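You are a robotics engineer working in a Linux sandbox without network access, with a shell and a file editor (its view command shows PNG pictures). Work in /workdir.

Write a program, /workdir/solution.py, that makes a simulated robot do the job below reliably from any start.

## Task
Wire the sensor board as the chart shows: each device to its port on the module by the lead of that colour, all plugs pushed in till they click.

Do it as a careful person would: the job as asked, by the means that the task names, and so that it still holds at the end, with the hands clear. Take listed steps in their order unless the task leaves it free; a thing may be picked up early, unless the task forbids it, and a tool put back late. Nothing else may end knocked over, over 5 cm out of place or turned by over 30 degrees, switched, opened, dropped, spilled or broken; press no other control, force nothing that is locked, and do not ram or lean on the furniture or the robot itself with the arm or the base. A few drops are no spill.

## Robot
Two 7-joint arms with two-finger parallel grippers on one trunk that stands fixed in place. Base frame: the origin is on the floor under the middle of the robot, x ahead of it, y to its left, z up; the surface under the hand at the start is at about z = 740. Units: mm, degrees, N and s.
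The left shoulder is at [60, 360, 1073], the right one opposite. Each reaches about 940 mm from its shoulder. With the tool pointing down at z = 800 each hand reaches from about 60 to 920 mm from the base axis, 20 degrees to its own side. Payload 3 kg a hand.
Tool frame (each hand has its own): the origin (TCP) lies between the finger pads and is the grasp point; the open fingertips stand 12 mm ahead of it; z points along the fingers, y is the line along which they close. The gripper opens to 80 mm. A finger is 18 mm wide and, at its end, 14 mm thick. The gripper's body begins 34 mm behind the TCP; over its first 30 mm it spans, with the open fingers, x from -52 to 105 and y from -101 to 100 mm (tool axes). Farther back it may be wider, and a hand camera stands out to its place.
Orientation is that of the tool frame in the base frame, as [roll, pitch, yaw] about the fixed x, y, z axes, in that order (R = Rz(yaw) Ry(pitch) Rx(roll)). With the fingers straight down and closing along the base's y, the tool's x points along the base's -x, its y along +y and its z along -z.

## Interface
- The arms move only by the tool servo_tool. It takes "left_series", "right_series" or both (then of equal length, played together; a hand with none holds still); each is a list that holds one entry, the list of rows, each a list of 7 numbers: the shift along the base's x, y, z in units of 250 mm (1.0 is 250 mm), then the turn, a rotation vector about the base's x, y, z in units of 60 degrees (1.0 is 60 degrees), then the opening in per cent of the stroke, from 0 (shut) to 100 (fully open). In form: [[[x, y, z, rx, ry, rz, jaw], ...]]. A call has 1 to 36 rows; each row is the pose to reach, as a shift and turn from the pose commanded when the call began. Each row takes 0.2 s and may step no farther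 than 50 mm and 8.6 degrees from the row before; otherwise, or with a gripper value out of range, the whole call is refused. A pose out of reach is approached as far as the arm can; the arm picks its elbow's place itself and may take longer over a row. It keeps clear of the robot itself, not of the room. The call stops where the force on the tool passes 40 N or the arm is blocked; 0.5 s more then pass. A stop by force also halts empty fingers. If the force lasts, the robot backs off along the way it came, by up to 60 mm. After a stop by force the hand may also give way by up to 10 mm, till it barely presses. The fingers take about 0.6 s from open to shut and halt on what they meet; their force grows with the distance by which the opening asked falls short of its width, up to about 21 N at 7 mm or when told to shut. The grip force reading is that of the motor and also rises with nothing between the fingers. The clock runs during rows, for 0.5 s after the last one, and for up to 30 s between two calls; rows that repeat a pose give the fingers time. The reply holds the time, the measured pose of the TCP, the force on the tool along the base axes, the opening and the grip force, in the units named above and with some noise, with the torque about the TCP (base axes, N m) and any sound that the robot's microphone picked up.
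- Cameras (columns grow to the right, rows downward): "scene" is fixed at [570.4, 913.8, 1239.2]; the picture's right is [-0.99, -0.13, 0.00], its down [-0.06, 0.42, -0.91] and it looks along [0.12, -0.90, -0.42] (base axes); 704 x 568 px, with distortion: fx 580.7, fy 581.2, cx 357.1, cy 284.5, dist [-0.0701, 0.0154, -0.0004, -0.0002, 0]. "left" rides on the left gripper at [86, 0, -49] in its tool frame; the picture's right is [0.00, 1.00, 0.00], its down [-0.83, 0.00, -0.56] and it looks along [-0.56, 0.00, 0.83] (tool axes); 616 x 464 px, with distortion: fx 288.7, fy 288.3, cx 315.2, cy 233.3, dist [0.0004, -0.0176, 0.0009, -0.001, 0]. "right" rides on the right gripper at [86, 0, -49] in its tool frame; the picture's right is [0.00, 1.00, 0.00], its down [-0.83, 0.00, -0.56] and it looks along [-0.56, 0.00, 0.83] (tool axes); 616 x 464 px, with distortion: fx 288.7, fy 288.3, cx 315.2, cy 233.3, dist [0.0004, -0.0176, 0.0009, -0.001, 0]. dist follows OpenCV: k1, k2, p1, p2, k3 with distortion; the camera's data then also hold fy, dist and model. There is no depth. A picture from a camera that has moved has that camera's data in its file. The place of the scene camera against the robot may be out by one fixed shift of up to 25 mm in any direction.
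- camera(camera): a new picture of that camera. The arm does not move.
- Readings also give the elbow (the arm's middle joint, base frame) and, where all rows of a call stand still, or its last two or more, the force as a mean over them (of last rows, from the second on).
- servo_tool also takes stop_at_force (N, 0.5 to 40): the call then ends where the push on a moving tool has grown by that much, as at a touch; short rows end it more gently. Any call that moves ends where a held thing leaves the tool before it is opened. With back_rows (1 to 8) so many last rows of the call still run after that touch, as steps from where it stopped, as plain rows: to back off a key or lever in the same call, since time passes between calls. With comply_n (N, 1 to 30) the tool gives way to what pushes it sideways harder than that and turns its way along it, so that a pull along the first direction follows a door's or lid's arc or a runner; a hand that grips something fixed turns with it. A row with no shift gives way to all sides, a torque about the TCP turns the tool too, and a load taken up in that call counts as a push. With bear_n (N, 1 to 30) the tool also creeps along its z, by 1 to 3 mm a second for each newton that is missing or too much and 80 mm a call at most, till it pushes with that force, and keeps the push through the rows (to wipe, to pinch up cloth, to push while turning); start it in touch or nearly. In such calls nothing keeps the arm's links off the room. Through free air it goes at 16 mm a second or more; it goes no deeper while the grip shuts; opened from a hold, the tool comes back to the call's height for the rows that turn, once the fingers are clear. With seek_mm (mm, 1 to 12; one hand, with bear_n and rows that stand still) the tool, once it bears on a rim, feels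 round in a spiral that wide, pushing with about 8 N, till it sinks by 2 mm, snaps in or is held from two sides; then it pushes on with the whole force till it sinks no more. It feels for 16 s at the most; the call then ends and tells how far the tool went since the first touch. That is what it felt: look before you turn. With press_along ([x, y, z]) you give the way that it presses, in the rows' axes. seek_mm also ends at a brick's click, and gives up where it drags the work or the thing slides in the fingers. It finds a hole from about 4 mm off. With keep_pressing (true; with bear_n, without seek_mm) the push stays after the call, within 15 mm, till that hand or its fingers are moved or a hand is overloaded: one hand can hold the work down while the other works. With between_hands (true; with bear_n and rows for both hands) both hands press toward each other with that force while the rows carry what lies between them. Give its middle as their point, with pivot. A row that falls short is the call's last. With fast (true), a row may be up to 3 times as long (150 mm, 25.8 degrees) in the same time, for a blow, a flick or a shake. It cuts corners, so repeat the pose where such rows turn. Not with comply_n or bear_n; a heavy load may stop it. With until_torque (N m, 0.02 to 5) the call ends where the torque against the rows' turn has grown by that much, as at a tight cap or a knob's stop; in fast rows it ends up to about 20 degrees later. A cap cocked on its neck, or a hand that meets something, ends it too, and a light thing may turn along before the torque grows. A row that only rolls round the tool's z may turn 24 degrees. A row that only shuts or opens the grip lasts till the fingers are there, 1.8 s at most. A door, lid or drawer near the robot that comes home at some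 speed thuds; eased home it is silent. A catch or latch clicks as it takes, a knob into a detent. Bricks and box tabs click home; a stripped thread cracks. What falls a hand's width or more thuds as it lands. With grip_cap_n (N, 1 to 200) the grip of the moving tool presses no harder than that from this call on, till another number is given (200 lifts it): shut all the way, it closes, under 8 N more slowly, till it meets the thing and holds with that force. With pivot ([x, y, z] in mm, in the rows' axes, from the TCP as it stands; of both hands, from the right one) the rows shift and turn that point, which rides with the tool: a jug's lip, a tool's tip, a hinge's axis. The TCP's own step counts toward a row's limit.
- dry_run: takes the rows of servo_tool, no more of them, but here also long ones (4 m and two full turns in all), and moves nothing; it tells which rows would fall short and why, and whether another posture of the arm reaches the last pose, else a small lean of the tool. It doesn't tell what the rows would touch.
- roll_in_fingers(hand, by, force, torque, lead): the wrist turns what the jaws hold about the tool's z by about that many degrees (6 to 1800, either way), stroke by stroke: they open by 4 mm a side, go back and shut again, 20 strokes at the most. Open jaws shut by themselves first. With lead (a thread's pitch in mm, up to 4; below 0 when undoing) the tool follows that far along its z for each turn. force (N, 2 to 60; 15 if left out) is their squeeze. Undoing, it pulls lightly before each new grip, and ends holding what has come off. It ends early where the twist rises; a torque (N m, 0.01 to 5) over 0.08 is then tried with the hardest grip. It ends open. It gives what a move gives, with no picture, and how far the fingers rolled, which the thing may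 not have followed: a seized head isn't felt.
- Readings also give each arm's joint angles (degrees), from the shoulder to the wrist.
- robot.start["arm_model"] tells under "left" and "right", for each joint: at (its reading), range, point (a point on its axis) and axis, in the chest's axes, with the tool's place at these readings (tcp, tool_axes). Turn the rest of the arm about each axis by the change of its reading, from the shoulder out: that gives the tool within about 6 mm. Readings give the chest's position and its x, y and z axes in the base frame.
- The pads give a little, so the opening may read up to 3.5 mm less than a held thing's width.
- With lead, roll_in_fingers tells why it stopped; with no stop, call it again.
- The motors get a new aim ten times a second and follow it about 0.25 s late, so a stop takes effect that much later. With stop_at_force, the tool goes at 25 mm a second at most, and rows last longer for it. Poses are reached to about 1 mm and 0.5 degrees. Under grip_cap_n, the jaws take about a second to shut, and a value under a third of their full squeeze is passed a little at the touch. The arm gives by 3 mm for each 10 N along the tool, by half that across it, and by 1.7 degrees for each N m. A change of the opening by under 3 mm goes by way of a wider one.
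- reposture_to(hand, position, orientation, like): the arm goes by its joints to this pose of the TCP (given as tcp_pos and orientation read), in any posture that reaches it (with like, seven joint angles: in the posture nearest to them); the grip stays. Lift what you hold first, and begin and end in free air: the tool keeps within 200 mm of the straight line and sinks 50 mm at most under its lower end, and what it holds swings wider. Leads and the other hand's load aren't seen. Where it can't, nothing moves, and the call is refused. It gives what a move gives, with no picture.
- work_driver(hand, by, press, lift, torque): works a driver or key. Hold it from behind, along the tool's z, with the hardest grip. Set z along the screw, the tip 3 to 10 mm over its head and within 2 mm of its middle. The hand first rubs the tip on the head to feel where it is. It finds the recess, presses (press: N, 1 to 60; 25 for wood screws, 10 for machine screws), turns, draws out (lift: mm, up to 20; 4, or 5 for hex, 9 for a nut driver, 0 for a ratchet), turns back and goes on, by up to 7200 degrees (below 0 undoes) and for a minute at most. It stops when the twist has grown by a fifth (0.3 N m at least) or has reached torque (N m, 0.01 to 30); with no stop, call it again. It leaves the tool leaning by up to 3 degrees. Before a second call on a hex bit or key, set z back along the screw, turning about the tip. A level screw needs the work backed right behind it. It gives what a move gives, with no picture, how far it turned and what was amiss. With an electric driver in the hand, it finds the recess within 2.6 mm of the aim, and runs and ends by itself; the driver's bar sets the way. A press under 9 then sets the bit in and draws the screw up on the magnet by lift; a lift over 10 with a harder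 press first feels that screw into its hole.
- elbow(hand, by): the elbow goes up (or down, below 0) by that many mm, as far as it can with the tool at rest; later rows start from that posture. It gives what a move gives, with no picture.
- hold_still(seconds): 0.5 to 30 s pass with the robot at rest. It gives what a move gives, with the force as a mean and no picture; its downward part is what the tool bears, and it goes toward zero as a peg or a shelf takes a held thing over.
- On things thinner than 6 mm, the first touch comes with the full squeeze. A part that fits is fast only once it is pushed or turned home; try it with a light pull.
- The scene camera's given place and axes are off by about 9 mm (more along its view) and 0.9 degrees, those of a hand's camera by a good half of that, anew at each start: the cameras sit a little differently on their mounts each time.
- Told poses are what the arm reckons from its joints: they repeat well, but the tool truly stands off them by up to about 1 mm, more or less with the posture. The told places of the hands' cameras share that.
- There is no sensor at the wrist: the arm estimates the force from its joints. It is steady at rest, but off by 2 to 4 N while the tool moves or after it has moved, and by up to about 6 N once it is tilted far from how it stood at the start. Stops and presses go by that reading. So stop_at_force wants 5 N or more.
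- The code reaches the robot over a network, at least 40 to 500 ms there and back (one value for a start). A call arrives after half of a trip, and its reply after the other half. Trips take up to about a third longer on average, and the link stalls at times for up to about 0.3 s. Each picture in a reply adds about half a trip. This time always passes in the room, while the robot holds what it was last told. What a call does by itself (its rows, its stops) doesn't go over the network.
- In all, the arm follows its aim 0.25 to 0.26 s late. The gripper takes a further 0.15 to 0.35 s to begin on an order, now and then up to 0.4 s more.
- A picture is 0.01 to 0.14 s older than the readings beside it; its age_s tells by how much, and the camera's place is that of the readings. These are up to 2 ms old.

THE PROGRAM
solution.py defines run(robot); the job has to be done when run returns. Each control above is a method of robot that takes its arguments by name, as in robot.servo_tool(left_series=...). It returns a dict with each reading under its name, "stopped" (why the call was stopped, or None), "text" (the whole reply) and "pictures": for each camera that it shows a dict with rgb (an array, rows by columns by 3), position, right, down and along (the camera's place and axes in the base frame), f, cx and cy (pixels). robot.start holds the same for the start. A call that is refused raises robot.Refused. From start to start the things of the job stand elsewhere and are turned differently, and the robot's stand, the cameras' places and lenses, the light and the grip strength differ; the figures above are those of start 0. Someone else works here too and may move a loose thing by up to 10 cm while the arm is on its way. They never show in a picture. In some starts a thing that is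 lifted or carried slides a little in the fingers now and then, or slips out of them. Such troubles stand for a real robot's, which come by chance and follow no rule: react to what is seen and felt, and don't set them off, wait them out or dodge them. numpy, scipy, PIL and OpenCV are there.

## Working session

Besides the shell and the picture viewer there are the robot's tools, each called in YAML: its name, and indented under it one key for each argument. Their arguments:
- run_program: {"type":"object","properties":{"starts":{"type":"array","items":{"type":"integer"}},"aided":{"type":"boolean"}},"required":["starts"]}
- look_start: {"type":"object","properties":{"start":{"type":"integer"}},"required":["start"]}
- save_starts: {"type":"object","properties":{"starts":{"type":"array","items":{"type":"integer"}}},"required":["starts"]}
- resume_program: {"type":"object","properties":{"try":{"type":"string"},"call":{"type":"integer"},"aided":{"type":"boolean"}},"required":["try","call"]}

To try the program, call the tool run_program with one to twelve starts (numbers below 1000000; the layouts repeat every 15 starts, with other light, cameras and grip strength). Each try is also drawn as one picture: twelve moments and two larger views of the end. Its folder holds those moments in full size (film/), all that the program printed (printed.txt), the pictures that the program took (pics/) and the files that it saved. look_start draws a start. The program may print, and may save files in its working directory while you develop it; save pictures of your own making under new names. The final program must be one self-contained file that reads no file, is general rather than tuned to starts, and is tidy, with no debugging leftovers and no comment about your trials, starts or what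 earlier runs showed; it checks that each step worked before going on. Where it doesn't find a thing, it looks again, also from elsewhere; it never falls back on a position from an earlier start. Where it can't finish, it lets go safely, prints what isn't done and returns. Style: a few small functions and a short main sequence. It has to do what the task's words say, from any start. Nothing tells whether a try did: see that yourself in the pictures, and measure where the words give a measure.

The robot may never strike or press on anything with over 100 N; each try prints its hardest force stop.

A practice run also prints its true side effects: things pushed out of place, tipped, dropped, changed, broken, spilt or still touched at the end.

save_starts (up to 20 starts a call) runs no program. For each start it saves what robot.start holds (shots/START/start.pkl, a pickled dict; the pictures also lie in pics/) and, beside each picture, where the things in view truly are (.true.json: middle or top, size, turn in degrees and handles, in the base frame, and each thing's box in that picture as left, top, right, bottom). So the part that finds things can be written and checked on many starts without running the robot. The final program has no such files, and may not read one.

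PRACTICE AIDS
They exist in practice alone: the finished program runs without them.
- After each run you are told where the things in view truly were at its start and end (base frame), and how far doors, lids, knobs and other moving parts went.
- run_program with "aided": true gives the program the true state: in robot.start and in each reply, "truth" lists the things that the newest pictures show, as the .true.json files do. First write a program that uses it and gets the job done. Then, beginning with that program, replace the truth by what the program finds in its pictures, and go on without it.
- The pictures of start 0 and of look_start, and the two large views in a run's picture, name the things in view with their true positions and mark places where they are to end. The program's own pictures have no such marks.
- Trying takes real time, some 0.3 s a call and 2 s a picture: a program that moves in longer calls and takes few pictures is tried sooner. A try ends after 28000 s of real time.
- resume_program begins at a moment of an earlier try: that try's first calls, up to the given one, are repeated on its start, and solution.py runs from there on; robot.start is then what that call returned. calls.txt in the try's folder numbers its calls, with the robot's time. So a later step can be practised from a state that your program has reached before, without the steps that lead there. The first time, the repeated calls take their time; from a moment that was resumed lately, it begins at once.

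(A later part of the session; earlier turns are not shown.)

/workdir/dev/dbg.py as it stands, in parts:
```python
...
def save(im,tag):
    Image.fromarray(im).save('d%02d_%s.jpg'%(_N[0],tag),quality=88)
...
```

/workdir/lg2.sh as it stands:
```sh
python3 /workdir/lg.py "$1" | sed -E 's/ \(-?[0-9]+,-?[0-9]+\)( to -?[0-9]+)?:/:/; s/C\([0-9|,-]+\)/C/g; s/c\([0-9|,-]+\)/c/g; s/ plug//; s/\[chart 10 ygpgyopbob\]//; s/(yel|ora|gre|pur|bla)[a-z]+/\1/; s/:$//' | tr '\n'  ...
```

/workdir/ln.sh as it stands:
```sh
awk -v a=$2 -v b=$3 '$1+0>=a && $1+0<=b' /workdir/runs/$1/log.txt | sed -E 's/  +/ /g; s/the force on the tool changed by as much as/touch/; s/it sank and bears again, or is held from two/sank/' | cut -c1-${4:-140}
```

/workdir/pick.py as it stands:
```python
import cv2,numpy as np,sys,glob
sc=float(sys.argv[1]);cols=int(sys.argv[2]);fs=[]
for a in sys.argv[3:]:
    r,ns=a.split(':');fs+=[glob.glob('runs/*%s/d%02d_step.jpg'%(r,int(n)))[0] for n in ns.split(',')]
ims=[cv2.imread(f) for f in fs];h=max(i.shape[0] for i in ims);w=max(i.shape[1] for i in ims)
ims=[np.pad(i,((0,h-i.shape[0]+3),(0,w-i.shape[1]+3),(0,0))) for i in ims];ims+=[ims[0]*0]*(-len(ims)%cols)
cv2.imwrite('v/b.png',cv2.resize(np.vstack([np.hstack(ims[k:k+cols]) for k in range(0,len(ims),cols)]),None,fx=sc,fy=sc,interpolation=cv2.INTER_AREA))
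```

run_program:
  starts: [75,77,78,79,80,81,83,84,85,86,87,88]

```text
start 75: the program ran to its end; ended at 875 s after 404 calls; force stops 0; side effects: none; picture: runs/026_start75/film.png
truly, at the start (base frame, mm): yellow lead middle [762.0, 215.0, 743.0]; yellow plug middle [797.0, 444.0, 747.0], turned 158.0 degrees; yellow plug middle [708.0, -11.0, 747.0], turned 155.0 degrees; green lead middle [557.0, 108.0, 743.0]; green plug middle [560.0, 340.0, 747.0], turned 166.0 degrees; green plug middle [553.0, -124.0, 747.0], turned 165.0 degrees; purple lead middle [758.0, 74.0, 744.0]; purple plug middle [727.0, 304.0, 747.0], turned 13.0 degrees; purple plug middle [756.0, -158.0, 747.0], turned 179.0 degrees; orange lead middle [601.0, 20.0, 743.0]; orange plug middle [601.0, 252.0, 747.0], turned 155.0 degrees; orange plug middle [599.0, -213.0, 747.0], turned 167.0 degrees; black lead middle [647.0, 84.0, 743.0]; black plug middle [660.0, 316.0, 747.0], turned 164.0 degrees; black plug middle [633.0, -148.0, 747.0], turned 162.0 degrees
truly, at the end (base frame, mm): yellow lead middle [643.0, 244.0, 767.0]; yellow plug middle [748.0, 375.0, 790.0], turned -74.0 degrees; yellow plug middle [747.0, 108.0, 790.0], turned 80.0 degrees; green lead middle [629.0, 227.0, 762.0]; green plug middle [748.0, 303.0, 790.0], turned -127.0 degrees; green plug middle [747.0, 150.0, 790.0], turned 88.0 degrees; purple lead middle [639.0, 107.0, 766.0]; purple plug middle [748.0, 231.0, 790.0], turned -55.0 degrees; purple plug middle [747.0, -18.0, 790.0], turned -123.0 degrees; orange lead middle [634.0, -39.0, 763.0]; orange plug middle [747.0, 65.0, 790.0], turned -177.0 degrees; orange plug middle [747.0, -145.0, 790.0], turned 92.0 degrees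; black lead middle [629.0, -138.0, 764.0]; black plug middle [747.0, -60.0, 790.0], turned -60.0 degrees; black plug middle [747.0, -220.0, 790.0], turned 92.0 degrees

start 77: the program ran to its end; ended at 969 s after 433 calls; force stops 0; side effects: none; picture: runs/026_start77/film.png
truly, at the start (base frame, mm): yellow lead middle [726.0, 205.0, 743.0]; yellow plug middle [753.0, 436.0, 747.0], turned 142.0 degrees; yellow plug middle [698.0, -26.0, 747.0], turned 162.0 degrees; green lead middle [556.0, 81.0, 743.0]; green plug middle [557.0, 313.0, 747.0], turned 166.0 degrees; green plug middle [553.0, -152.0, 747.0], turned 166.0 degrees; purple lead middle [613.0, 108.0, 743.0]; purple plug middle [605.0, 341.0, 747.0], turned 146.0 degrees; purple plug middle [617.0, -124.0, 747.0], turned 168.0 degrees; orange lead middle [575.0, -27.0, 743.0]; orange plug middle [573.0, 206.0, 747.0], turned 149.0 degrees; orange plug middle [567.0, -259.0, 747.0], turned 158.0 degrees; black lead middle [749.0, 70.0, 743.0]; black plug middle [754.0, 303.0, 747.0], turned 166.0 degrees; black plug middle [744.0, -162.0, 747.0], turned 164.0 degrees
truly, at the end (base frame, mm): yellow lead middle [646.0, 236.0, 765.0]; yellow plug middle [747.0, 375.0, 791.0], turned -94.0 degrees; yellow plug middle [747.0, 108.0, 789.0], turned 122.0 degrees; green lead middle [630.0, 219.0, 759.0]; green plug middle [747.0, 303.0, 789.0], turned -35.0 degrees; green plug middle [747.0, 150.0, 789.0], turned 133.0 degrees; purple lead middle [640.0, 105.0, 763.0]; purple plug middle [748.0, 231.0, 790.0], turned 77.0 degrees; purple plug middle [747.0, -18.0, 789.0], turned -159.0 degrees; orange lead middle [634.0, -43.0, 763.0]; orange plug middle [747.0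, 66.0, 790.0], turned 76.0 degrees; orange plug middle [747.0, -145.0, 789.0], turned 167.0 degrees; black lead middle [629.0, -147.0, 762.0]; black plug middle [747.0, -61.0, 790.0], turned 79.0 degrees; black plug middle [747.0, -220.0, 790.0], turned -84.0 degrees

start 78: the program ran to its end; ended at 944 s after 411 calls; force stops 1, the hardest at 40 N; side effects: none; picture: runs/026_start78/film.png
truly, at the start (base frame, mm): yellow lead middle [718.0, 119.0, 745.0]; yellow plug middle [749.0, 339.0, 747.0], turned -179.0 degrees; yellow plug middle [574.0, -32.0, 748.0], turned -77.0 degrees; green lead middle [550.0, 85.0, 743.0]; green plug middle [541.0, 318.0, 747.0], turned 168.0 degrees; green plug middle [556.0, -147.0, 747.0], turned 170.0 degrees; purple lead middle [639.0, 111.0, 743.0]; purple plug middle [640.0, 344.0, 747.0], turned 149.0 degrees; purple plug middle [636.0, -121.0, 747.0], turned 168.0 degrees; orange lead middle [595.0, 27.0, 743.0]; orange plug middle [591.0, 259.0, 747.0], turned 153.0 degrees; orange plug middle [598.0, -206.0, 747.0], turned 170.0 degrees; black lead middle [731.0, -34.0, 743.0]; black plug middle [723.0, 199.0, 747.0], turned 165.0 degrees; black plug middle [737.0, -266.0, 747.0], turned 165.0 degrees; spray bottle trigger middle [307.0, 730.0, 1155.0], turned to -0.0 degrees (shut 0.0, open 20.0)
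truly, at the end (base frame, mm): yellow lead middle [647.0, 233.0, 770.0]; yellow plug middle [747.0, 375.0, 791.0], turned -90.0 degrees; yellow plug middle [747.0, 108.0, 791.0], turned -88.0 degrees; green lead middle [629.0, 229.0, 761.0]; green plug middle [748.0, 303.0, 790.0], turned 30.0 degrees; green plug middle [747.0, 150.0, 790.0], turned 114.0 degrees; purple lead middle [639.0, 104.0, 764.0]; purple plug middle [747.0, 230.0, 790.0], turned 144.0 degrees; purple plug middle [747.0, -18.0, 789.0], turned 164.0 degrees; orange lead middle [634.0, -42.0, 763.0]; orange plug middle [747.0, 66.0, 790.0], turned 115.0 degrees; orange plug middle [747.0, -145.0, 791.0], turned -1.0 degrees; black lead middle [629.0, -142.0, 762.0]; black plug middle [747.0, -60.0, 790.0], turned 91.0 degrees; black plug middle [747.0, -220.0, 790.0], turned -120.0 degrees
truly, parts that move: spray bottle trigger turns from 0 (shut) to 20 (open) degrees: -0 at the start, -0 to -0 on the way, -0 at the end

start 79: the program ran to its end; ended at 969 s after 443 calls; force stops 2, the hardest at 40 N; side effects: none; picture: runs/026_start79/film.png
truly, at the start (base frame, mm): yellow lead middle [743.0, 58.0, 743.0]; yellow plug middle [754.0, 290.0, 747.0], turned 152.0 degrees; yellow plug middle [731.0, -175.0, 747.0], turned 165.0 degrees; green lead middle [545.0, 85.0, 743.0]; green plug middle [549.0, 317.0, 747.0], turned 166.0 degrees; green plug middle [539.0, -148.0, 747.0], turned 165.0 degrees; purple lead middle [637.0, 135.0, 743.0]; purple plug middle [653.0, 367.0, 747.0], turned 147.0 degrees; purple plug middle [619.0, -97.0, 747.0], turned 161.0 degrees; orange lead middle [639.0, -82.0, 743.0]; orange plug middle [657.0, 150.0,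 747.0], turned 140.0 degrees; orange plug middle [630.0, -314.0, 747.0], turned 161.0 degrees; black lead middle [672.0, 21.0, 743.0]; black plug middle [671.0, 254.0, 747.0], turned 167.0 degrees; black plug middle [672.0, -211.0, 747.0], turned 166.0 degrees
truly, at the end (base frame, mm): yellow lead middle [644.0, 244.0, 762.0]; yellow plug middle [747.0, 375.0, 789.0], turned -39.0 degrees; yellow plug middle [747.0, 108.0, 790.0], turned 71.0 degrees; green lead middle [628.0, 227.0, 763.0]; green plug middle [748.0, 303.0, 790.0], turned -79.0 degrees; green plug middle [748.0, 150.0, 790.0], turned 92.0 degrees; purple lead middle [639.0, 109.0, 769.0]; purple plug middle [747.0, 231.0, 791.0], turned 174.0 degrees; purple plug middle [747.0, -18.0, 790.0], turned 80.0 degrees; orange lead middle [634.0, -40.0, 763.0]; orange plug middle [748.0, 66.0, 790.0], turned 85.0 degrees; orange plug middle [747.0, -145.0, 790.0], turned -12.0 degrees; black lead middle [629.0, -140.0, 764.0]; black plug middle [747.0, -61.0, 790.0], turned -114.0 degrees; black plug middle [747.0, -220.0, 790.0], turned 82.0 degrees

start 80: the program ran to its end; ended at 969 s after 436 calls; force stops 0; side effects: none; picture: runs/026_start80/film.png
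truly, at the start (base frame, mm): yellow lead middle [709.0, 5.0, 743.0]; yellow plug middle [710.0, 237.0, 747.0], turned 155.0 degrees; yellow plug middle [706.0, -228.0, 747.0], turned 167.0 degrees; green lead middle [674.0, 122.0, 743.0]; green plug middle [666.0, 354.0, 747.0], turned 169.0 degrees; green plug middle [681.0, -111.0, 747.0], turned 168.0 degrees; purple lead middle [742.0, 112.0, 743.0]; purple plug middle [724.0, 344.0, 747.0], turned 160.0 degrees; purple plug middle [759.0, -120.0, 747.0], turned 172.0 degrees; orange lead middle [600.0, 30.0, 743.0]; orange plug middle [596.0, 262.0, 747.0], turned 156.0 degrees; orange plug middle [602.0, -203.0, 747.0], turned 168.0 degrees; black lead middle [649.0, 28.0, 743.0]; black plug middle [661.0, 260.0, 747.0], turned 164.0 degrees; black plug middle [636.0, -205.0, 747.0], turned 163.0 degrees; thumb nut middle [610.0, -495.0, 753.0], turned -90.0 degrees
truly, at the end (base frame, mm): yellow lead middle [643.0, 242.0, 764.0]; yellow plug middle [747.0, 375.0, 789.0], turned -86.0 degrees; yellow plug middle [747.0, 107.0, 789.0], turned -93.0 degrees; green lead middle [628.0, 232.0, 763.0]; green plug middle [747.0, 303.0, 791.0], turned -146.0 degrees; green plug middle [748.0, 150.0, 790.0], turned 97.0 degrees; purple lead middle [640.0, 108.0, 764.0]; purple plug middle [748.0, 231.0, 790.0], turned -23.0 degrees; purple plug middle [747.0, -18.0, 790.0], turned -90.0 degrees; orange lead middle [634.0, -40.0, 763.0]; orange plug middle [747.0, 66.0, 790.0], turned 114.0 degrees; orange plug middle [747.0, -145.0, 790.0], turned 110.0 degrees; black lead middle [628.0, -141.0, 763.0]; black plug middle [747.0, -60.0, 790.0], turned 82.0 degrees; black plug middle [747.0, -220.0, 789.0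], turned 147.0 degrees

start 81: the program ran to its end; ended at 1110 s after 447 calls; force stops 0; side effects: none; picture: runs/026_start81/film.png
truly, at the start (base frame, mm): yellow lead middle [716.0, 38.0, 743.0]; yellow plug middle [714.0, 271.0, 747.0], turned 147.0 degrees; yellow plug middle [726.0, -194.0, 747.0], turned 165.0 degrees; green lead middle [601.0, 160.0, 745.0]; green plug middle [576.0, 382.0, 747.0], turned 177.0 degrees; green plug middle [735.0, -5.0, 751.0], turned 55.0 degrees; purple lead middle [740.0, 153.0, 750.0]; purple plug middle [716.0, 384.0, 747.0], turned 5.0 degrees; purple plug middle [719.0, -74.0, 750.0], turned 172.0 degrees; orange lead middle [585.0, 26.0, 744.0]; orange plug middle [660.0, 242.0, 747.0], turned 140.0 degrees; orange plug middle [566.0, -203.0, 747.0], turned 175.0 degrees; black lead middle [736.0, -51.0, 744.0]; black plug middle [725.0, 181.0, 747.0], turned 177.0 degrees; black plug middle [757.0, -283.0, 747.0], turned 2.0 degrees; spray bottle trigger middle [307.0, 730.0, 1155.0], turned to -0.0 degrees (shut 0.0, open 20.0)
truly, at the end (base frame, mm): yellow lead middle [645.0, 241.0, 761.0]; yellow plug middle [748.0, 375.0, 790.0], turned -111.0 degrees; yellow plug middle [747.0, 108.0, 789.0], turned 140.0 degrees; green lead middle [628.0, 231.0, 764.0]; green plug middle [748.0, 303.0, 790.0], turned -121.0 degrees; green plug middle [748.0, 150.0, 790.0], turned 70.0 degrees; purple lead middle [643.0, 110.0, 765.0]; purple plug middle [747.0, 231.0, 790.0], turned 92.0 degrees; purple plug middle [747.0, -18.0, 790.0], turned 90.0 degrees; orange lead middle [634.0, -44.0, 764.0]; orange plug middle [747.0, 66.0, 790.0], turned 88.0 degrees; orange plug middle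 [747.0, -145.0, 789.0], turned 148.0 degrees; black lead middle [628.0, -143.0, 764.0]; black plug middle [747.0, -60.0, 790.0], turned -90.0 degrees; black plug middle [746.0, -220.0, 791.0], turned -86.0 degrees
truly, parts that move: spray bottle trigger turns from 0 (shut) to 20 (open) degrees: -0 at the start, -0 to -0 on the way, -0 at the end

start 83: the program ran to its end; ended at 1027 s after 424 calls; force stops 1, the hardest at 40 N; side effects: none; picture: runs/026_start83/film.png
truly, at the start (base frame, mm): yellow lead middle [754.0, 160.0, 743.0]; yellow plug middle [759.0, 392.0, 747.0], turned 154.0 degrees; yellow plug middle [748.0, -73.0, 747.0], turned 166.0 degrees; green lead middle [558.0, 119.0, 743.0]; green plug middle [545.0, 352.0, 747.0], turned 170.0 degrees; green plug middle [569.0, -113.0, 747.0], turned 169.0 degrees; purple lead middle [643.0, 133.0, 743.0]; purple plug middle [664.0, 365.0, 747.0], turned 147.0 degrees; purple plug middle [621.0, -98.0, 747.0], turned 163.0 degrees; orange lead middle [719.0, 79.0, 743.0]; orange plug middle [721.0, 311.0, 747.0], turned 152.0 degrees; orange plug middle [715.0, -154.0, 747.0], turned -80.0 degrees; black lead middle [702.0, -34.0, 743.0]; black plug middle [665.0, 195.0, 747.0], turned 172.0 degrees; black plug middle [743.0, -263.0, 747.0], turned 174.0 degrees
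truly, at the end (base frame, mm): yellow lead middle [644.0, 243.0, 762.0]; yellow plug middle [748.0, 374.0, 790.0], turned -67.0 degrees; yellow plug middle [747.0, 108.0, 790.0], turned 85.0 degrees; green lead middle [629.0, 232.0, 763.0]; green plug middle [748.0, 302.0, 790.0], turned 97.0 degrees; green plug middle [747.0, 150.0, 790.0], turned 71.0 degrees; purple lead middle [639.0, 106.0, 765.0]; purple plug middle [747.0, 230.0, 790.0], turned 103.0 degrees; purple plug middle [747.0, -18.0, 789.0], turned 164.0 degrees; orange lead middle [637.0, -43.0, 763.0]; orange plug middle [747.0, 65.0, 790.0], turned 91.0 degrees; orange plug middle [747.0, -145.0, 790.0], turned 90.0 degrees; black lead middle [632.0, -145.0, 760.0]; black plug middle [747.0, -60.0, 790.0], turned 89.0 degrees; black plug middle [747.0, -220.0, 790.0], turned 90.0 degrees

start 84: the program ran to its end; ended at 839 s after 390 calls; force stops 0; side effects: none; picture: runs/026_start84/film.png
truly, at the start (base frame, mm): yellow lead middle [757.0, 5.0, 743.0]; yellow plug middle [755.0, 237.0, 747.0], turned 156.0 degrees; yellow plug middle [758.0, -228.0, 747.0], turned 168.0 degrees; green lead middle [559.0, 155.0, 743.0]; green plug middle [549.0, 387.0, 747.0], turned 169.0 degrees; green plug middle [567.0, -77.0, 747.0], turned 168.0 degrees; purple lead middle [648.0, 130.0, 743.0]; purple plug middle [674.0, 361.0, 747.0], turned 145.0 degrees; purple plug middle [620.0, -101.0, 747.0], turned 159.0 degrees; orange lead middle [590.0, -53.0, 743.0]; orange plug middle [587.0, 180.0, 747.0], turned 146.0 degrees; orange plug middle [591.0, -285.0, 747.0], turned 168.0 degrees; black lead middle [634.0, 150.0, 745.0]; black plug middle [617.0, 380.0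, 747.0], turned -2.0 degrees; black plug middle [678.0, -78.0, 747.0], turned -165.0 degrees
truly, at the end (base frame, mm): yellow lead middle [644.0, 242.0, 763.0]; yellow plug middle [748.0, 375.0, 790.0], turned -92.0 degrees; yellow plug middle [747.0, 108.0, 790.0], turned -86.0 degrees; green lead middle [628.0, 229.0, 764.0]; green plug middle [747.0, 303.0, 791.0], turned 164.0 degrees; green plug middle [747.0, 150.0, 790.0], turned 76.0 degrees; purple lead middle [639.0, 107.0, 767.0]; purple plug middle [748.0, 231.0, 790.0], turned -90.0 degrees; purple plug middle [747.0, -18.0, 790.0], turned -93.0 degrees; orange lead middle [635.0, -43.0, 762.0]; orange plug middle [747.0, 66.0, 790.0], turned 93.0 degrees; orange plug middle [747.0, -145.0, 790.0], turned 58.0 degrees; black lead middle [628.0, -143.0, 765.0]; black plug middle [747.0, -61.0, 791.0], turned -124.0 degrees; black plug middle [747.0, -220.0, 790.0], turned -33.0 degrees

start 85: the program ran to its end; ended at 997 s after 409 calls; force stops 0; side effects: none; picture: runs/026_start85/film.png
truly, at the start (base frame, mm): yellow lead middle [710.0, 119.0, 743.0]; yellow plug middle [735.0, 350.0, 747.0], turned 149.0 degrees; yellow plug middle [684.0, -112.0, 747.0], turned 161.0 degrees; green lead middle [573.0, 141.0, 743.0]; green plug middle [573.0, 373.0, 747.0], turned 167.0 degrees; green plug middle [572.0, -92.0, 747.0], turned 166.0 degrees; purple lead middle [633.0, 113.0, 743.0]; purple plug middle [623.0, 345.0, 747.0], turned 158.0 degrees; purple plug middle [642.0, -119.0, 747.0], turned 170.0 degrees; orange lead middle [597.0, 21.0, 743.0]; orange plug middle [597.0, 253.0, 747.0], turned 155.0 degrees; orange plug middle [594.0, -212.0,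 747.0], turned 167.0 degrees; black lead middle [756.0, -91.0, 743.0]; black plug middle [736.0, 140.0, 747.0], turned 172.0 degrees; black plug middle [774.0, -323.0, 747.0], turned 171.0 degrees
truly, at the end (base frame, mm): yellow lead middle [644.0, 240.0, 763.0]; yellow plug middle [748.0, 375.0, 790.0], turned 61.0 degrees; yellow plug middle [747.0, 108.0, 790.0], turned 47.0 degrees; green lead middle [629.0, 226.0, 762.0]; green plug middle [748.0, 303.0, 790.0], turned 97.0 degrees; green plug middle [747.0, 149.0, 791.0], turned 64.0 degrees; purple lead middle [639.0, 111.0, 766.0]; purple plug middle [748.0, 231.0, 790.0], turned 106.0 degrees; purple plug middle [747.0, -19.0, 790.0], turned -89.0 degrees; orange lead middle [634.0, -40.0, 764.0]; orange plug middle [747.0, 66.0, 790.0], turned -49.0 degrees; orange plug middle [747.0, -146.0, 791.0], turned 8.0 degrees; black lead middle [628.0, -145.0, 763.0]; black plug middle [747.0, -60.0, 789.0], turned -84.0 degrees; black plug middle [747.0, -220.0, 790.0], turned -88.0 degrees

start 86: the program ran to its end; ended at 352 s after 186 calls; force stops 0; side effects: yellow lead a on the floor; yellow lead b on the floor; green lead a on the floor; green lead b on the floor; orange lead a on the floor; orange lead b on the floor; picture: runs/026_start86/film.png
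truly, at the start (base frame, mm): yellow lead middle [717.0, -15.0, 745.0]; yellow plug middle [740.0, 214.0, 747.0], turned 171.0 degrees; yellow plug middle [717.0, -244.0, 747.0], turned -6.0 degrees; green lead middle [559.0, 85.0, 743.0]; green plug middle [562.0, 317.0, 747.0], turned 167.0 degrees; green plug middle [556.0, -148.0, 747.0], turned 165.0 degrees; purple lead middle [721.0, 204.0, 745.0]; purple plug middle [688.0, 434.0, 747.0], turned 50.0 degrees; purple plug middle [756.0, -26.0, 747.0], turned -68.0 degrees; orange lead middle [580.0, -4.0, 743.0]; orange plug middle [590.0, 228.0, 747.0], turned 153.0 degrees; orange plug middle [569.0, -236.0, 747.0], turned 165.0 degrees; black lead middle [709.0, -89.0, 743.0]; black plug middle [758.0, 134.0, 747.0], turned 169.0 degrees; black plug middle [659.0, -314.0, 747.0], turned 164.0 degrees; spray bottle trigger middle [307.0, 730.0, 1155.0], turned to -0.0 degrees (shut 0.0, open 20.0)
truly, at the end (base frame, mm): purple lead middle [643.0, 110.0, 763.0]; purple plug middle [747.0, 231.0, 789.0], turned 170.0 degrees; purple plug middle [747.0, -18.0, 790.0], turned 74.0 degrees; orange lead middle [332.0, -106.0, 6.0]
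truly, parts that move: spray bottle trigger turns from 0 (shut) to 20 (open) degrees: -0 at the start, -0 to -0 on the way, -0 at the end
Not done (no loose lead can be found or reached); leads not wired: yellow, orange, green, black

start 87: the program ran to its end; ended at 923 s after 413 calls; force stops 0; side effects: none; picture: runs/026_start87/film.png
truly, at the start (base frame, mm): yellow lead middle [705.0, 131.0, 743.0]; yellow plug middle [717.0, 363.0, 747.0], turned 152.0 degrees; yellow plug middle [691.0, -102.0, 747.0], turned 164.0 degrees; green lead middle [542.0, 97.0, 743.0]; green plug middle [539.0, 330.0, 747.0], turned 168.0 degrees; green plug middle [545.0, -135.0, 747.0], turned 167.0 degrees; purple lead middle [621.0, 112.0, 743.0]; purple plug middle [599.0, 343.0, 747.0], turned 160.0 degrees; purple plug middle [641.0, -120.0, 747.0], turned 173.0 degrees; orange lead middle [592.0, 31.0, 743.0]; orange plug middle [581.0, 263.0, 747.0], turned 158.0 degrees; orange plug middle [601.0, -201.0, 747.0], turned 170.0 degrees; black lead middle [724.0, -51.0, 743.0]; black plug middle [741.0, 180.0, 747.0], turned 163.0 degrees; black plug middle [706.0, -283.0, 747.0], turned 162.0 degrees; thumb nut middle [610.0, -495.0, 753.0], turned -90.0 degrees
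truly, at the end (base frame, mm): yellow lead middle [642.0, 241.0, 770.0]; yellow plug middle [746.0, 375.0, 791.0], turned 161.0 degrees; yellow plug middle [747.0, 108.0, 790.0], turned -37.0 degrees; green lead middle [629.0, 220.0, 763.0]; green plug middle [748.0, 303.0, 790.0], turned 85.0 degrees; green plug middle [747.0, 149.0, 791.0], turned 5.0 degrees; purple lead middle [640.0, 106.0, 766.0]; purple plug middle [748.0, 231.0, 790.0], turned 83.0 degrees; purple plug middle [747.0, -18.0, 791.0], turned -5.0 degrees; orange lead middle [634.0, -41.0, 761.0]; orange plug middle [747.0, 66.0, 790.0], turned 82.0 degrees; orange plug middle [747.0, -145.0, 790.0], turned -151.0 degrees; black lead middle [629.0, -145.0, 763.0]; black plug middle [747.0, -60.0, 790.0], turned 92.0 degrees; black plug middle [747.0, -220.0, 790.0], turned 27.0 degrees

start 88: the program ran to its end; ended at 1144 s after 483 calls; force stops 0; side effects: none; picture: runs/026_start88/film.png
truly, at the start (base frame, mm): yellow lead middle [730.0, 175.0, 743.0]; yellow plug middle [749.0, 406.0, 747.0], turned 160.0 degrees; yellow plug middle [716.0, -56.0, 747.0], turned 168.0 degrees; green lead middle [627.0, 178.0, 743.0]; green plug middle [680.0, 404.0, 747.0], turned 161.0 degrees; green plug middle [556.0, -43.0, 747.0], turned 148.0 degrees; purple lead middle [735.0, 94.0, 744.0]; purple plug middle [719.0, 326.0, 747.0], turned 0.0 degrees; purple plug middle [751.0, -138.0, 747.0], turned -174.0 degrees; orange lead middle [607.0, -33.0, 744.0]; orange plug middle [581.0, 197.0, 747.0], turned 9.0 degrees; orange plug middle [595.0, -264.0, 747.0], turned 173.0 degrees; black lead middle [765.0, -75.0, 743.0]; black plug middle [742.0, 156.0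, 747.0], turned 169.0 degrees; black plug middle [794.0, -306.0, 747.0], turned 169.0 degrees; spray bottle trigger middle [307.0, 730.0, 1155.0], turned to -0.0 degrees (shut 0.0, open 20.0)
truly, at the end (base frame, mm): yellow lead middle [642.0, 242.0, 769.0]; yellow plug middle [748.0, 375.0, 790.0], turned 143.0 degrees; yellow plug middle [747.0, 108.0, 790.0], turned 81.0 degrees; green lead middle [629.0, 226.0, 762.0]; green plug middle [748.0, 303.0, 790.0], turned 70.0 degrees; green plug middle [747.0, 150.0, 790.0], turned -66.0 degrees; purple lead middle [638.0, 106.0, 770.0]; purple plug middle [747.0, 230.0, 790.0], turned -148.0 degrees; purple plug middle [747.0, -18.0, 790.0], turned 84.0 degrees; orange lead middle [634.0, -39.0, 769.0]; orange plug middle [747.0, 66.0, 790.0], turned -90.0 degrees; orange plug middle [747.0, -145.0, 790.0], turned -91.0 degrees; black lead middle [631.0, -130.0, 768.0]; black plug middle [747.0, -60.0, 791.0], turned -106.0 degrees; black plug middle [747.0, -220.0, 790.0], turned -90.0 degrees
truly, parts that move: spray bottle trigger turns from 0 (shut) to 20 (open) degrees: -0 at the start, -0 to -0 on the way, -0 at the end
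```

```bash
cd /workdir && sh lg2.sh '026*'; grep -n STEP runs/026_start86/log.txt; python3 pick.py 0.7 3 026_start86:1,2,3,4,5,6,7,8,9
```

```text
026_start75 |1 draw r gre: left47r|2 draw r ora|3 draw l bla|4 rake r pur|5 draw r pur|6 rake l yel|7 rake l yel|8 rake l yel|9 hold l bla: C + +|10 hold l ora: C + +|11 hold l gre: C R + +|12 hold l yel: C + +|13 hold r pur: C R x387 + FAR390l +|14 DONE t874
026_start77 |1 draw l gre|2 draw r ora|3 draw l pur|4 rake r bla|5 draw r bla|6 rake l yel|7 hold l gre: c C R + +|8 hold r yel cable: FAR193r C C R + +|9 hold r ora: left271r|10 hold l pur: left284l|11 hold r pur: C R + +|12 hold r bla: C + +|13 hold r ora: C + +|14 DONE t967
026_start78 |1 draw l gre|2 draw r ora|3 draw r pur|4 rake r bla|5 rake l bla|6 rake l bla: passed126l|7 rake r bla|8 hold r gre: C R + +|9 hold r bla: C + +|10 hold r yel cable: FAR247r C C R + +|11 hold r ora: C + +|12 hold r pur: C + +|13 DONE t943
026_start79 |1 draw r gre|2 draw l pur|3 draw r ora|4 rake l bla|5 draw l bla|6 rake r yel|7 rake l yel|8 hold r yel: passed156r|9 rake l yel|10 rake l yel: passed181l|11 hold l bla: C + x228 + FAR229l FAR231l|12 rake l yel|13 hold l yel: C R + +|14 hold r ora: C + +|15 hold l gre: C R + +|16 hold l pur: C R + +|17 DONE t968
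026_start80 |1 draw l ora|2 draw r bla|3 rake l gre|4 draw l gre|5 rake r yel|6 draw r yel|7 rake l pur|8 hold l ora: C + +|9 hold r bla: C + +|10 rake l pur|11 hold l pur: c c C R + +|12 hold r yel: C R + +|13 hold l gre: left384l|14 hold l gre: C + +|15 DONE t969
026_start81 |1 draw r ora|2 draw l gre|3 rake l pur|4 draw l pur|5 rake l bla|6 draw r ora|7 rake r yel|8 draw r bla|9 hold r bla: C + +|10 mend 9: POP223 +|11 hold r yel cable: C C R + +|12 hold r ora: C + +|13 hold l pur: C + +|14 hold l gre: C R + +|15 DONE t1107
026_start83 |1 draw r gre|2 draw r pur|3 rake l ora|4 draw l ora|5 rake l yel: passed111l|6 draw l yel|7 rake r bla|8 hold r bla cable: C C + +|9 hold l yel: C R + +|10 hold l ora: THUD279 left279l|11 hold l ora: C + +|12 hold l gre: C + +|13 hold r pur: C + +|14 DONE t1025
026_start84 |1 draw l gre|2 draw r ora|3 draw l bla|4 draw r pur|5 rake r yel|6 rake l yel|7 rake r yel|8 hold l yel: C R + +|9 hold r ora: C + +|10 hold l gre: C R + +|11 hold l bla: C + +|12 hold r pur: C + +|13 DONE t838
026_start85 |1 draw l gre|2 draw r ora|3 draw l pur|4 rake r yel|5 draw r yel|6 rake r bla|7 rake r bla|8 hold r bla: C + +|9 hold r yel: C R + +|10 hold r ora: C + +|11 hold l gre: C R + +|12 hold l pur: c c C + +|13 DONE t992
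026_start86 |1 draw l gre|2 draw r ora|3 draw r bla|4 rake l pur|5 draw l pur|6 rake r yel: THUD123 THUD124|7 hold l pur: C + +|8 none|8 none|8 none
026_start87 |1 draw l gre|2 draw r ora|3 draw r pur|4 rake r yel|5 draw r yel|6 rake r bla|7 rake r bla|8 rake r bla|9 hold r ora: C + +|10 hold r gre: c C R + +|11 hold r yel: C R + +|12 hold r pur: C R + +|13 hold r bla: C + +|14 DONE t922
026_start88 |1 draw l ora|2 draw r gre|3 rake r yel|4 draw r yel|5 rake l pur|6 rake l pur|7 rake l pur|8 draw l pur|9 rake l bla|10 rake l bla|11 hold l ora: C + +|12 hold r gre: C R + +|13 rake l bla|14 rake l bla|15 hold l bla cable: C C + +|16 hold r yel: C R + +|17 hold l pur: C R + +|18 DONE t1143|
23:STEP 1 call 37 t57 draw l green (-203,320) to -216
40:STEP 2 call 55 t93 draw r orange (-197,-242) to -216
57:STEP 3 call 73 t126 draw r black (-106,-320) to -176
73:STEP 4 call 90 t158 rake l purple (-70,386) +13 t45 to -117
86:STEP 5 call 104 t183 draw l purple (-130,435) to -171
103:STEP 6 call 122 t217 rake r yellow (-47,-183) +12 t32 to -64
108:STEP 7 call 128 t228 hold l purple plug (-169,521) h99 d427
150:STEP 8 call 175 t339 none
153:STEP 8 call 179 t344 none
156:STEP 8 call 183 t348 noneTraceback (most recent call last):
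  File "/workdir/pick.py", line 4, in <module>
    r,ns=a.split(':');fs+=[glob.glob('runs/*%s/d%02d_step.jpg'%(r,int(n)))[0] for n in ns.split(',')]
                           ~~~~~~~~~~~~~~~~~~~~~~~~~~~~~~~~~~~~~~~~~~~~~~~^^^
IndexError: list index out of range
```

View /workdir/runs/026_start86/film.png

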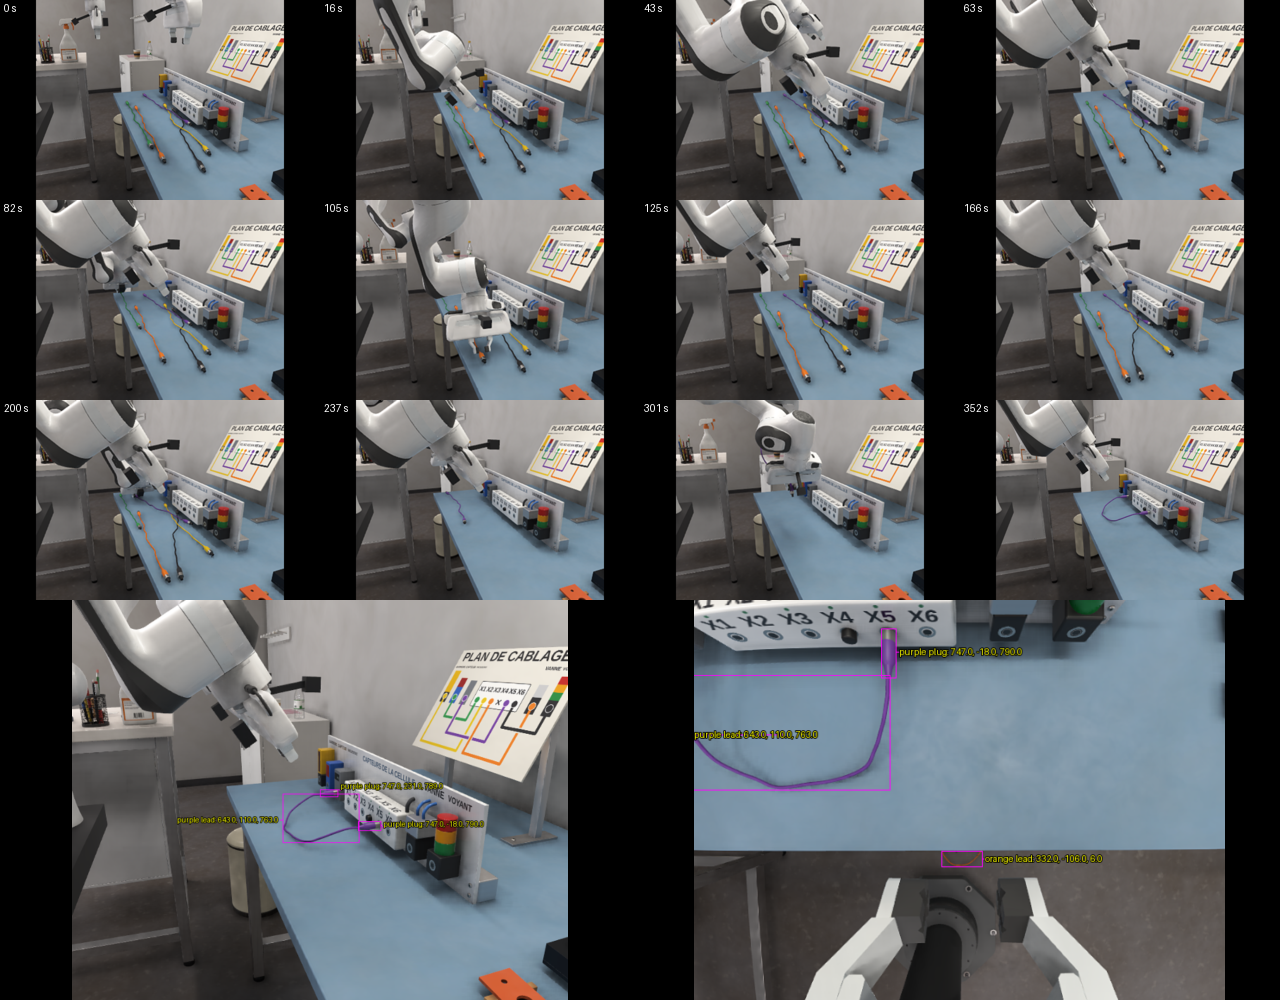

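```bash
cd /workdir && sh ln.sh 026_start86 104 130 200; sed -n '116,128p' runs/026_start86/calls.txt; python3 pick.py 0.9 2 026_start86:3,4,5,6,7,8
```

```text
 105 r [-215.2 -250.7 234.7] h0 E0.8 F [-1 -2 -2] g27.9 q [ -94 20 101 146 -81 21 -105] 
 106 l [-125.3 390.1 165.6] h96 E0.8 F [2 0 0] g22.0 q [-124 -36 125 117 -4 47 -76] 
 108 l [-128. 422. 165.4] h95 E1.2 F [0 1 1] g22.0 q [-127 -35 125 119 -6 44 -78] 
 109 l [-127.2 421. 31.9] h95 E1.2 F [2 0 0] g22.0 q [-136 -50 136 116 3 33 -77] 
 110 l [-127.3 420.7 15.2] h95 E4.3 F [ 0 -1 1] g22.0 q [-137 -52 138 115 2 32 -76] touch 
 111 l [-127.2 420.9 15.2] h95 E0.7 F [ 0 -1 2] g22.0 q [-137 -52 138 115 2 32 -76] 
 112 l [-127.3 420.8 16.3] h95 E1.1 F [ 0 -1 1] g13.7 q [-137 -52 138 115 2 32 -76] 
 113 l [-127.2 421. 37.5] h96 E0.8 F [1 0 0] g13.9 q [-136 -49 136 116 2 33 -76] 
 114 l [-171.1 465.9 38.4] h90 E0.2 F [ 2 -1 1] g13.7 q [-136 -46 133 128 -2 21 -82] 
 115 l [-170.8 465.6 16.3] h90 E0.4 F [2 1 2] g13.7 q [-138 -49 136 126 -1 20 -81] touch 
 116 l [-170.8 465.6 16.3] h90 E0.0 F [2 1 1] g27.7 q [-138 -49 136 126 -1 20 -81] 
 117 l [-186.3 465.3 96.6] h90 E0.7 F [1 1 0] g27.7 q [-128 -37 125 133 -5 25 -83] 
 118 l [-186.3 465.6 164.7] h90 E0.4 F [1 1 0] g27.7 q [-118 -30 114 134 -10 33 -84] 
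 119 both [-214.5 260.2 235. ] h-0 E0.6 g27.7 F[0 2 1] [-214.9 -98.9 234.7] h0 E1.1 g27.9 F[-1 -3 -1] 
 123 l [-215.6 379.5 234.8] h0 E0.8 F [0 1 2] g27.7 q [-109 31 97 148 -84 21 -122] heard: thud, thud, thud, thud 
 124 r [ -93.5 -183.5 165. ] h0 E0.5 F [-2 -2 -1] g0.0 q [-38 36 54 120 -89 29 -99] heard: thud, thud, thud, thud 
 126 both [-214.5 260.2 234.7] h0 E0.6 g27.7 F[0 2 2] [-214.7 -100.6 235.3] h-0 E0.8 g0.0 F[ 0 -3 -1] 
 129 r [-214.8 -250.2 234.6] h0 E0.5 F [-1 -3 -1] g0.0 q [ -95 19 102 146 -80 19 -106] 
 130 l [-162.8 476.7 165.3] h100 E1.0 F [ 1 -1 0] g21.7 q [-56 30 56 120 -63 67 -43] 
116 209.1 s servo_tool
117 210.2 s servo_tool
118 211.2 s servo_tool
119 214.4 s servo_tool
120 217.1 s reposture_to
121 217.1 s camera
122 217.2 s camera
123 224.5 s servo_tool
124 226.0 s servo_tool
125 226.1 s camera
126 227.7 s servo_tool
127 227.8 s camera
128 227.9 s camera
```

View /workdir/v/b.png

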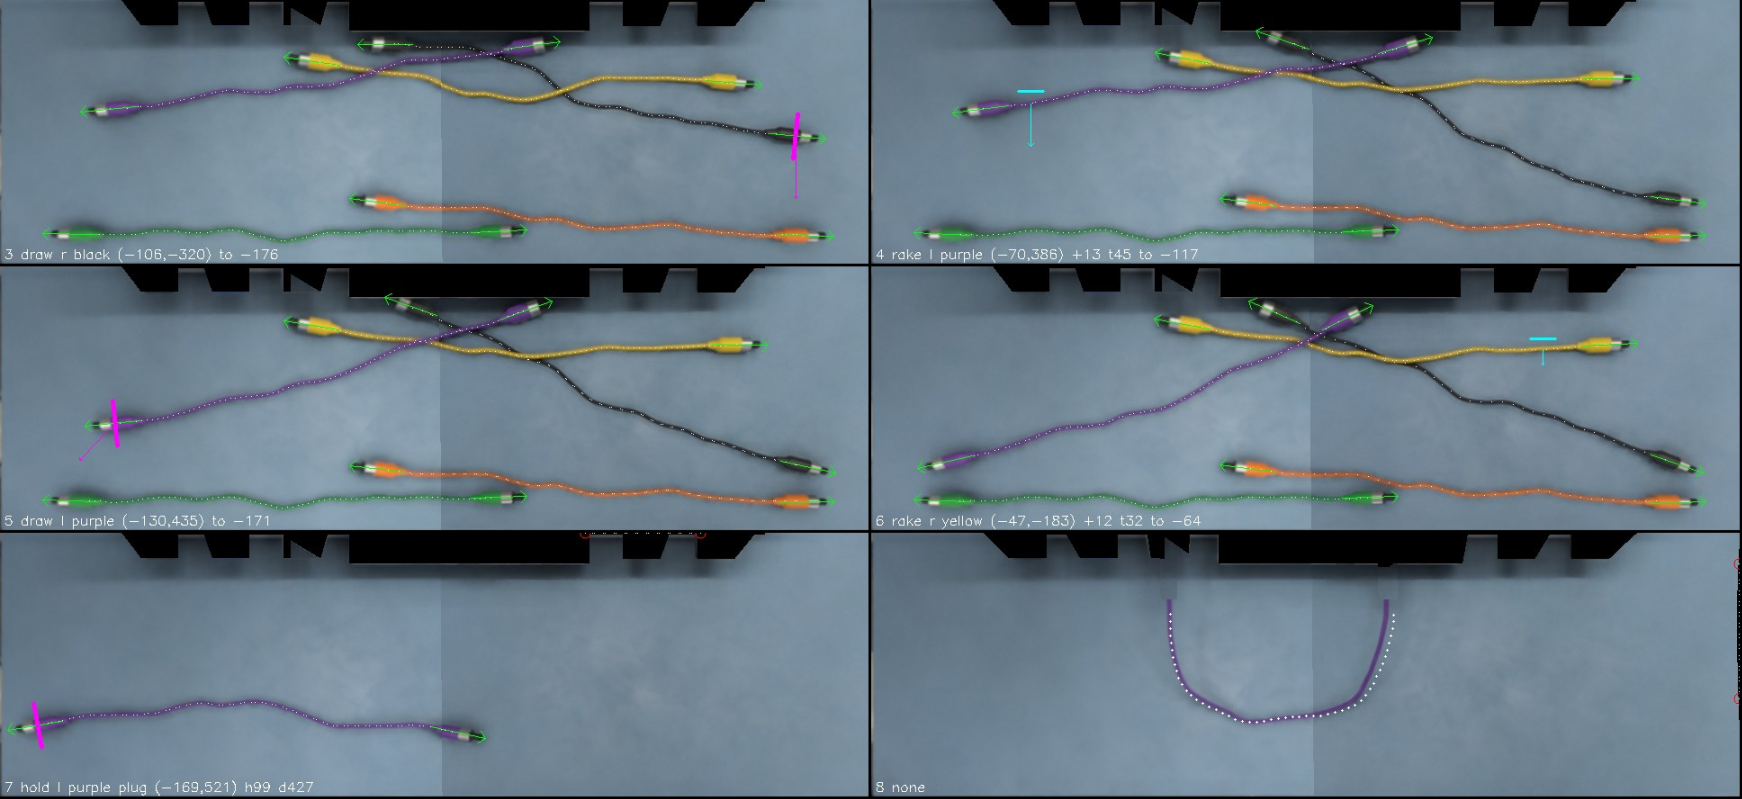

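```bash
cd /workdir && cp solution.py v/sol_026.py && cat > solution.py <<'EOF'
def run(robot):
    for k in range(16):
        r = robot.camera(camera="right")
        r = robot.hold_still(seconds=0.5)
        print(k, r["t"], [l for l in r["text"].split("\n") if l.startswith("heard")])
EOF
python3 - <<'EOF'
from PIL import Image
import glob
fs=sorted(glob.glob('/workdir/runs/026_start86/pics/1[4-6]*.png'));print(fs)
EOF
```

```text
['/workdir/runs/026_start86/pics/149_left.png', '/workdir/runs/026_start86/pics/150_right.png', '/workdir/runs/026_start86/pics/154_right.png', '/workdir/runs/026_start86/pics/156_left.png', '/workdir/runs/026_start86/pics/157_right.png', '/workdir/runs/026_start86/pics/160_left.png']
```

resume_program:
  try: "026_start86"
  call: 122

```text
start 86: the program ran to its end; ended at 236 s after 32 calls; force stops 0; side effects: yellow lead a on the floor; yellow lead b on the floor; green lead a on the floor; green lead b on the floor; orange lead a on the floor; orange lead b on the floor; picture: runs/027_start86/film.png
truly, at the start (base frame, mm): yellow lead middle [717.0, -15.0, 745.0]; yellow plug middle [740.0, 214.0, 747.0], turned 171.0 degrees; yellow plug middle [717.0, -244.0, 747.0], turned -6.0 degrees; green lead middle [559.0, 85.0, 743.0]; green plug middle [562.0, 317.0, 747.0], turned 167.0 degrees; green plug middle [556.0, -148.0, 747.0], turned 165.0 degrees; purple lead middle [721.0, 204.0, 745.0]; purple plug middle [688.0, 434.0, 747.0], turned 50.0 degrees; purple plug middle [756.0, -26.0, 747.0], turned -68.0 degrees; orange lead middle [580.0, -4.0, 743.0]; orange plug middle [590.0, 228.0, 747.0], turned 153.0 degrees; orange plug middle [569.0, -236.0, 747.0], turned 165.0 degrees;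 black lead middle [709.0, -89.0, 743.0]; black plug middle [758.0, 134.0, 747.0], turned 169.0 degrees; black plug middle [659.0, -314.0, 747.0], turned 164.0 degrees; spray bottle trigger middle [307.0, 730.0, 1155.0], turned to -0.0 degrees (shut 0.0, open 20.0)
truly, at the end (base frame, mm): yellow lead middle [505.0, 45.0, 6.0]; yellow plug middle [344.0, 142.0, 8.0], turned -131.0 degrees; yellow plug middle [524.0, 124.0, 8.0], turned -124.0 degrees; green lead middle [702.0, 105.0, 6.0]; green plug middle [502.0, 79.0, 8.0], turned -108.0 degrees; green plug middle [821.0, 277.0, 8.0], turned 164.0 degrees; purple lead middle [610.0, 284.0, 745.0]; purple plug middle [597.0, 514.0, 748.0], turned -89.0 degrees; purple plug middle [588.0, 54.0, 748.0], turned -12.0 degrees; orange lead middle [322.0, -87.0, 6.0]; orange plug middle [425.0, 3.0, 8.0], turned 86.0 degrees; orange plug middle [441.0, -231.0, 8.0], turned 52.0 degrees; black lead middle [521.0, -62.0, 4.0]; black plug middle [475.0, -133.0, 8.0], turned 68.0 degrees
truly, parts that move: spray bottle trigger turns from 0 (shut) to 20 (open) degrees: -0 at the start, -0 to -0 on the way, -0 at the end
0 218.4 ['heard: thud']
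1 219.6 ['heard: thud']
2 220.7 []
3 221.9 []
4 223.0 []
5 224.2 ['heard: thud']
6 225.3 ['heard: thud, thud, thud']
7 226.5 ['heard: thud']
8 227.6 []
9 228.8 []
10 229.9 []
11 231.1 []
12 232.2 []
13 233.4 []
14 234.6 []
15 235.7 []
```

```bash
cd /workdir && cp v/sol_026.py solution.py; ls runs/027_start86/pics | grep png | tail -22 | tr '\n' ' '; python3 - <<'EOF'
from PIL import Image
import glob
a=['/workdir/runs/026_start86/pics/%s.png'%n for n in('149_left','150_right')]
fs=sorted(glob.glob('/workdir/runs/027_start86/pics/*_right.png'))[-16:]
fs=a+fs[:7]
M=Image.new('RGB',(616*3,330*3))
for k,f in enumerate(fs):M.paste(Image.open(f).crop((0,40,616,370)),(k%3*616,k//3*330))
M.save('/workdir/v/a.png')
EOF
```

```text
151_right.png 152_right.png 154_right.png 156_right.png 158_right.png 160_right.png 163_right.png 165_right.png 167_right.png 169_right.png 171_right.png 173_right.png 175_right.png 177_right.png 179_right.png 181_right.png 183_right.png 
```

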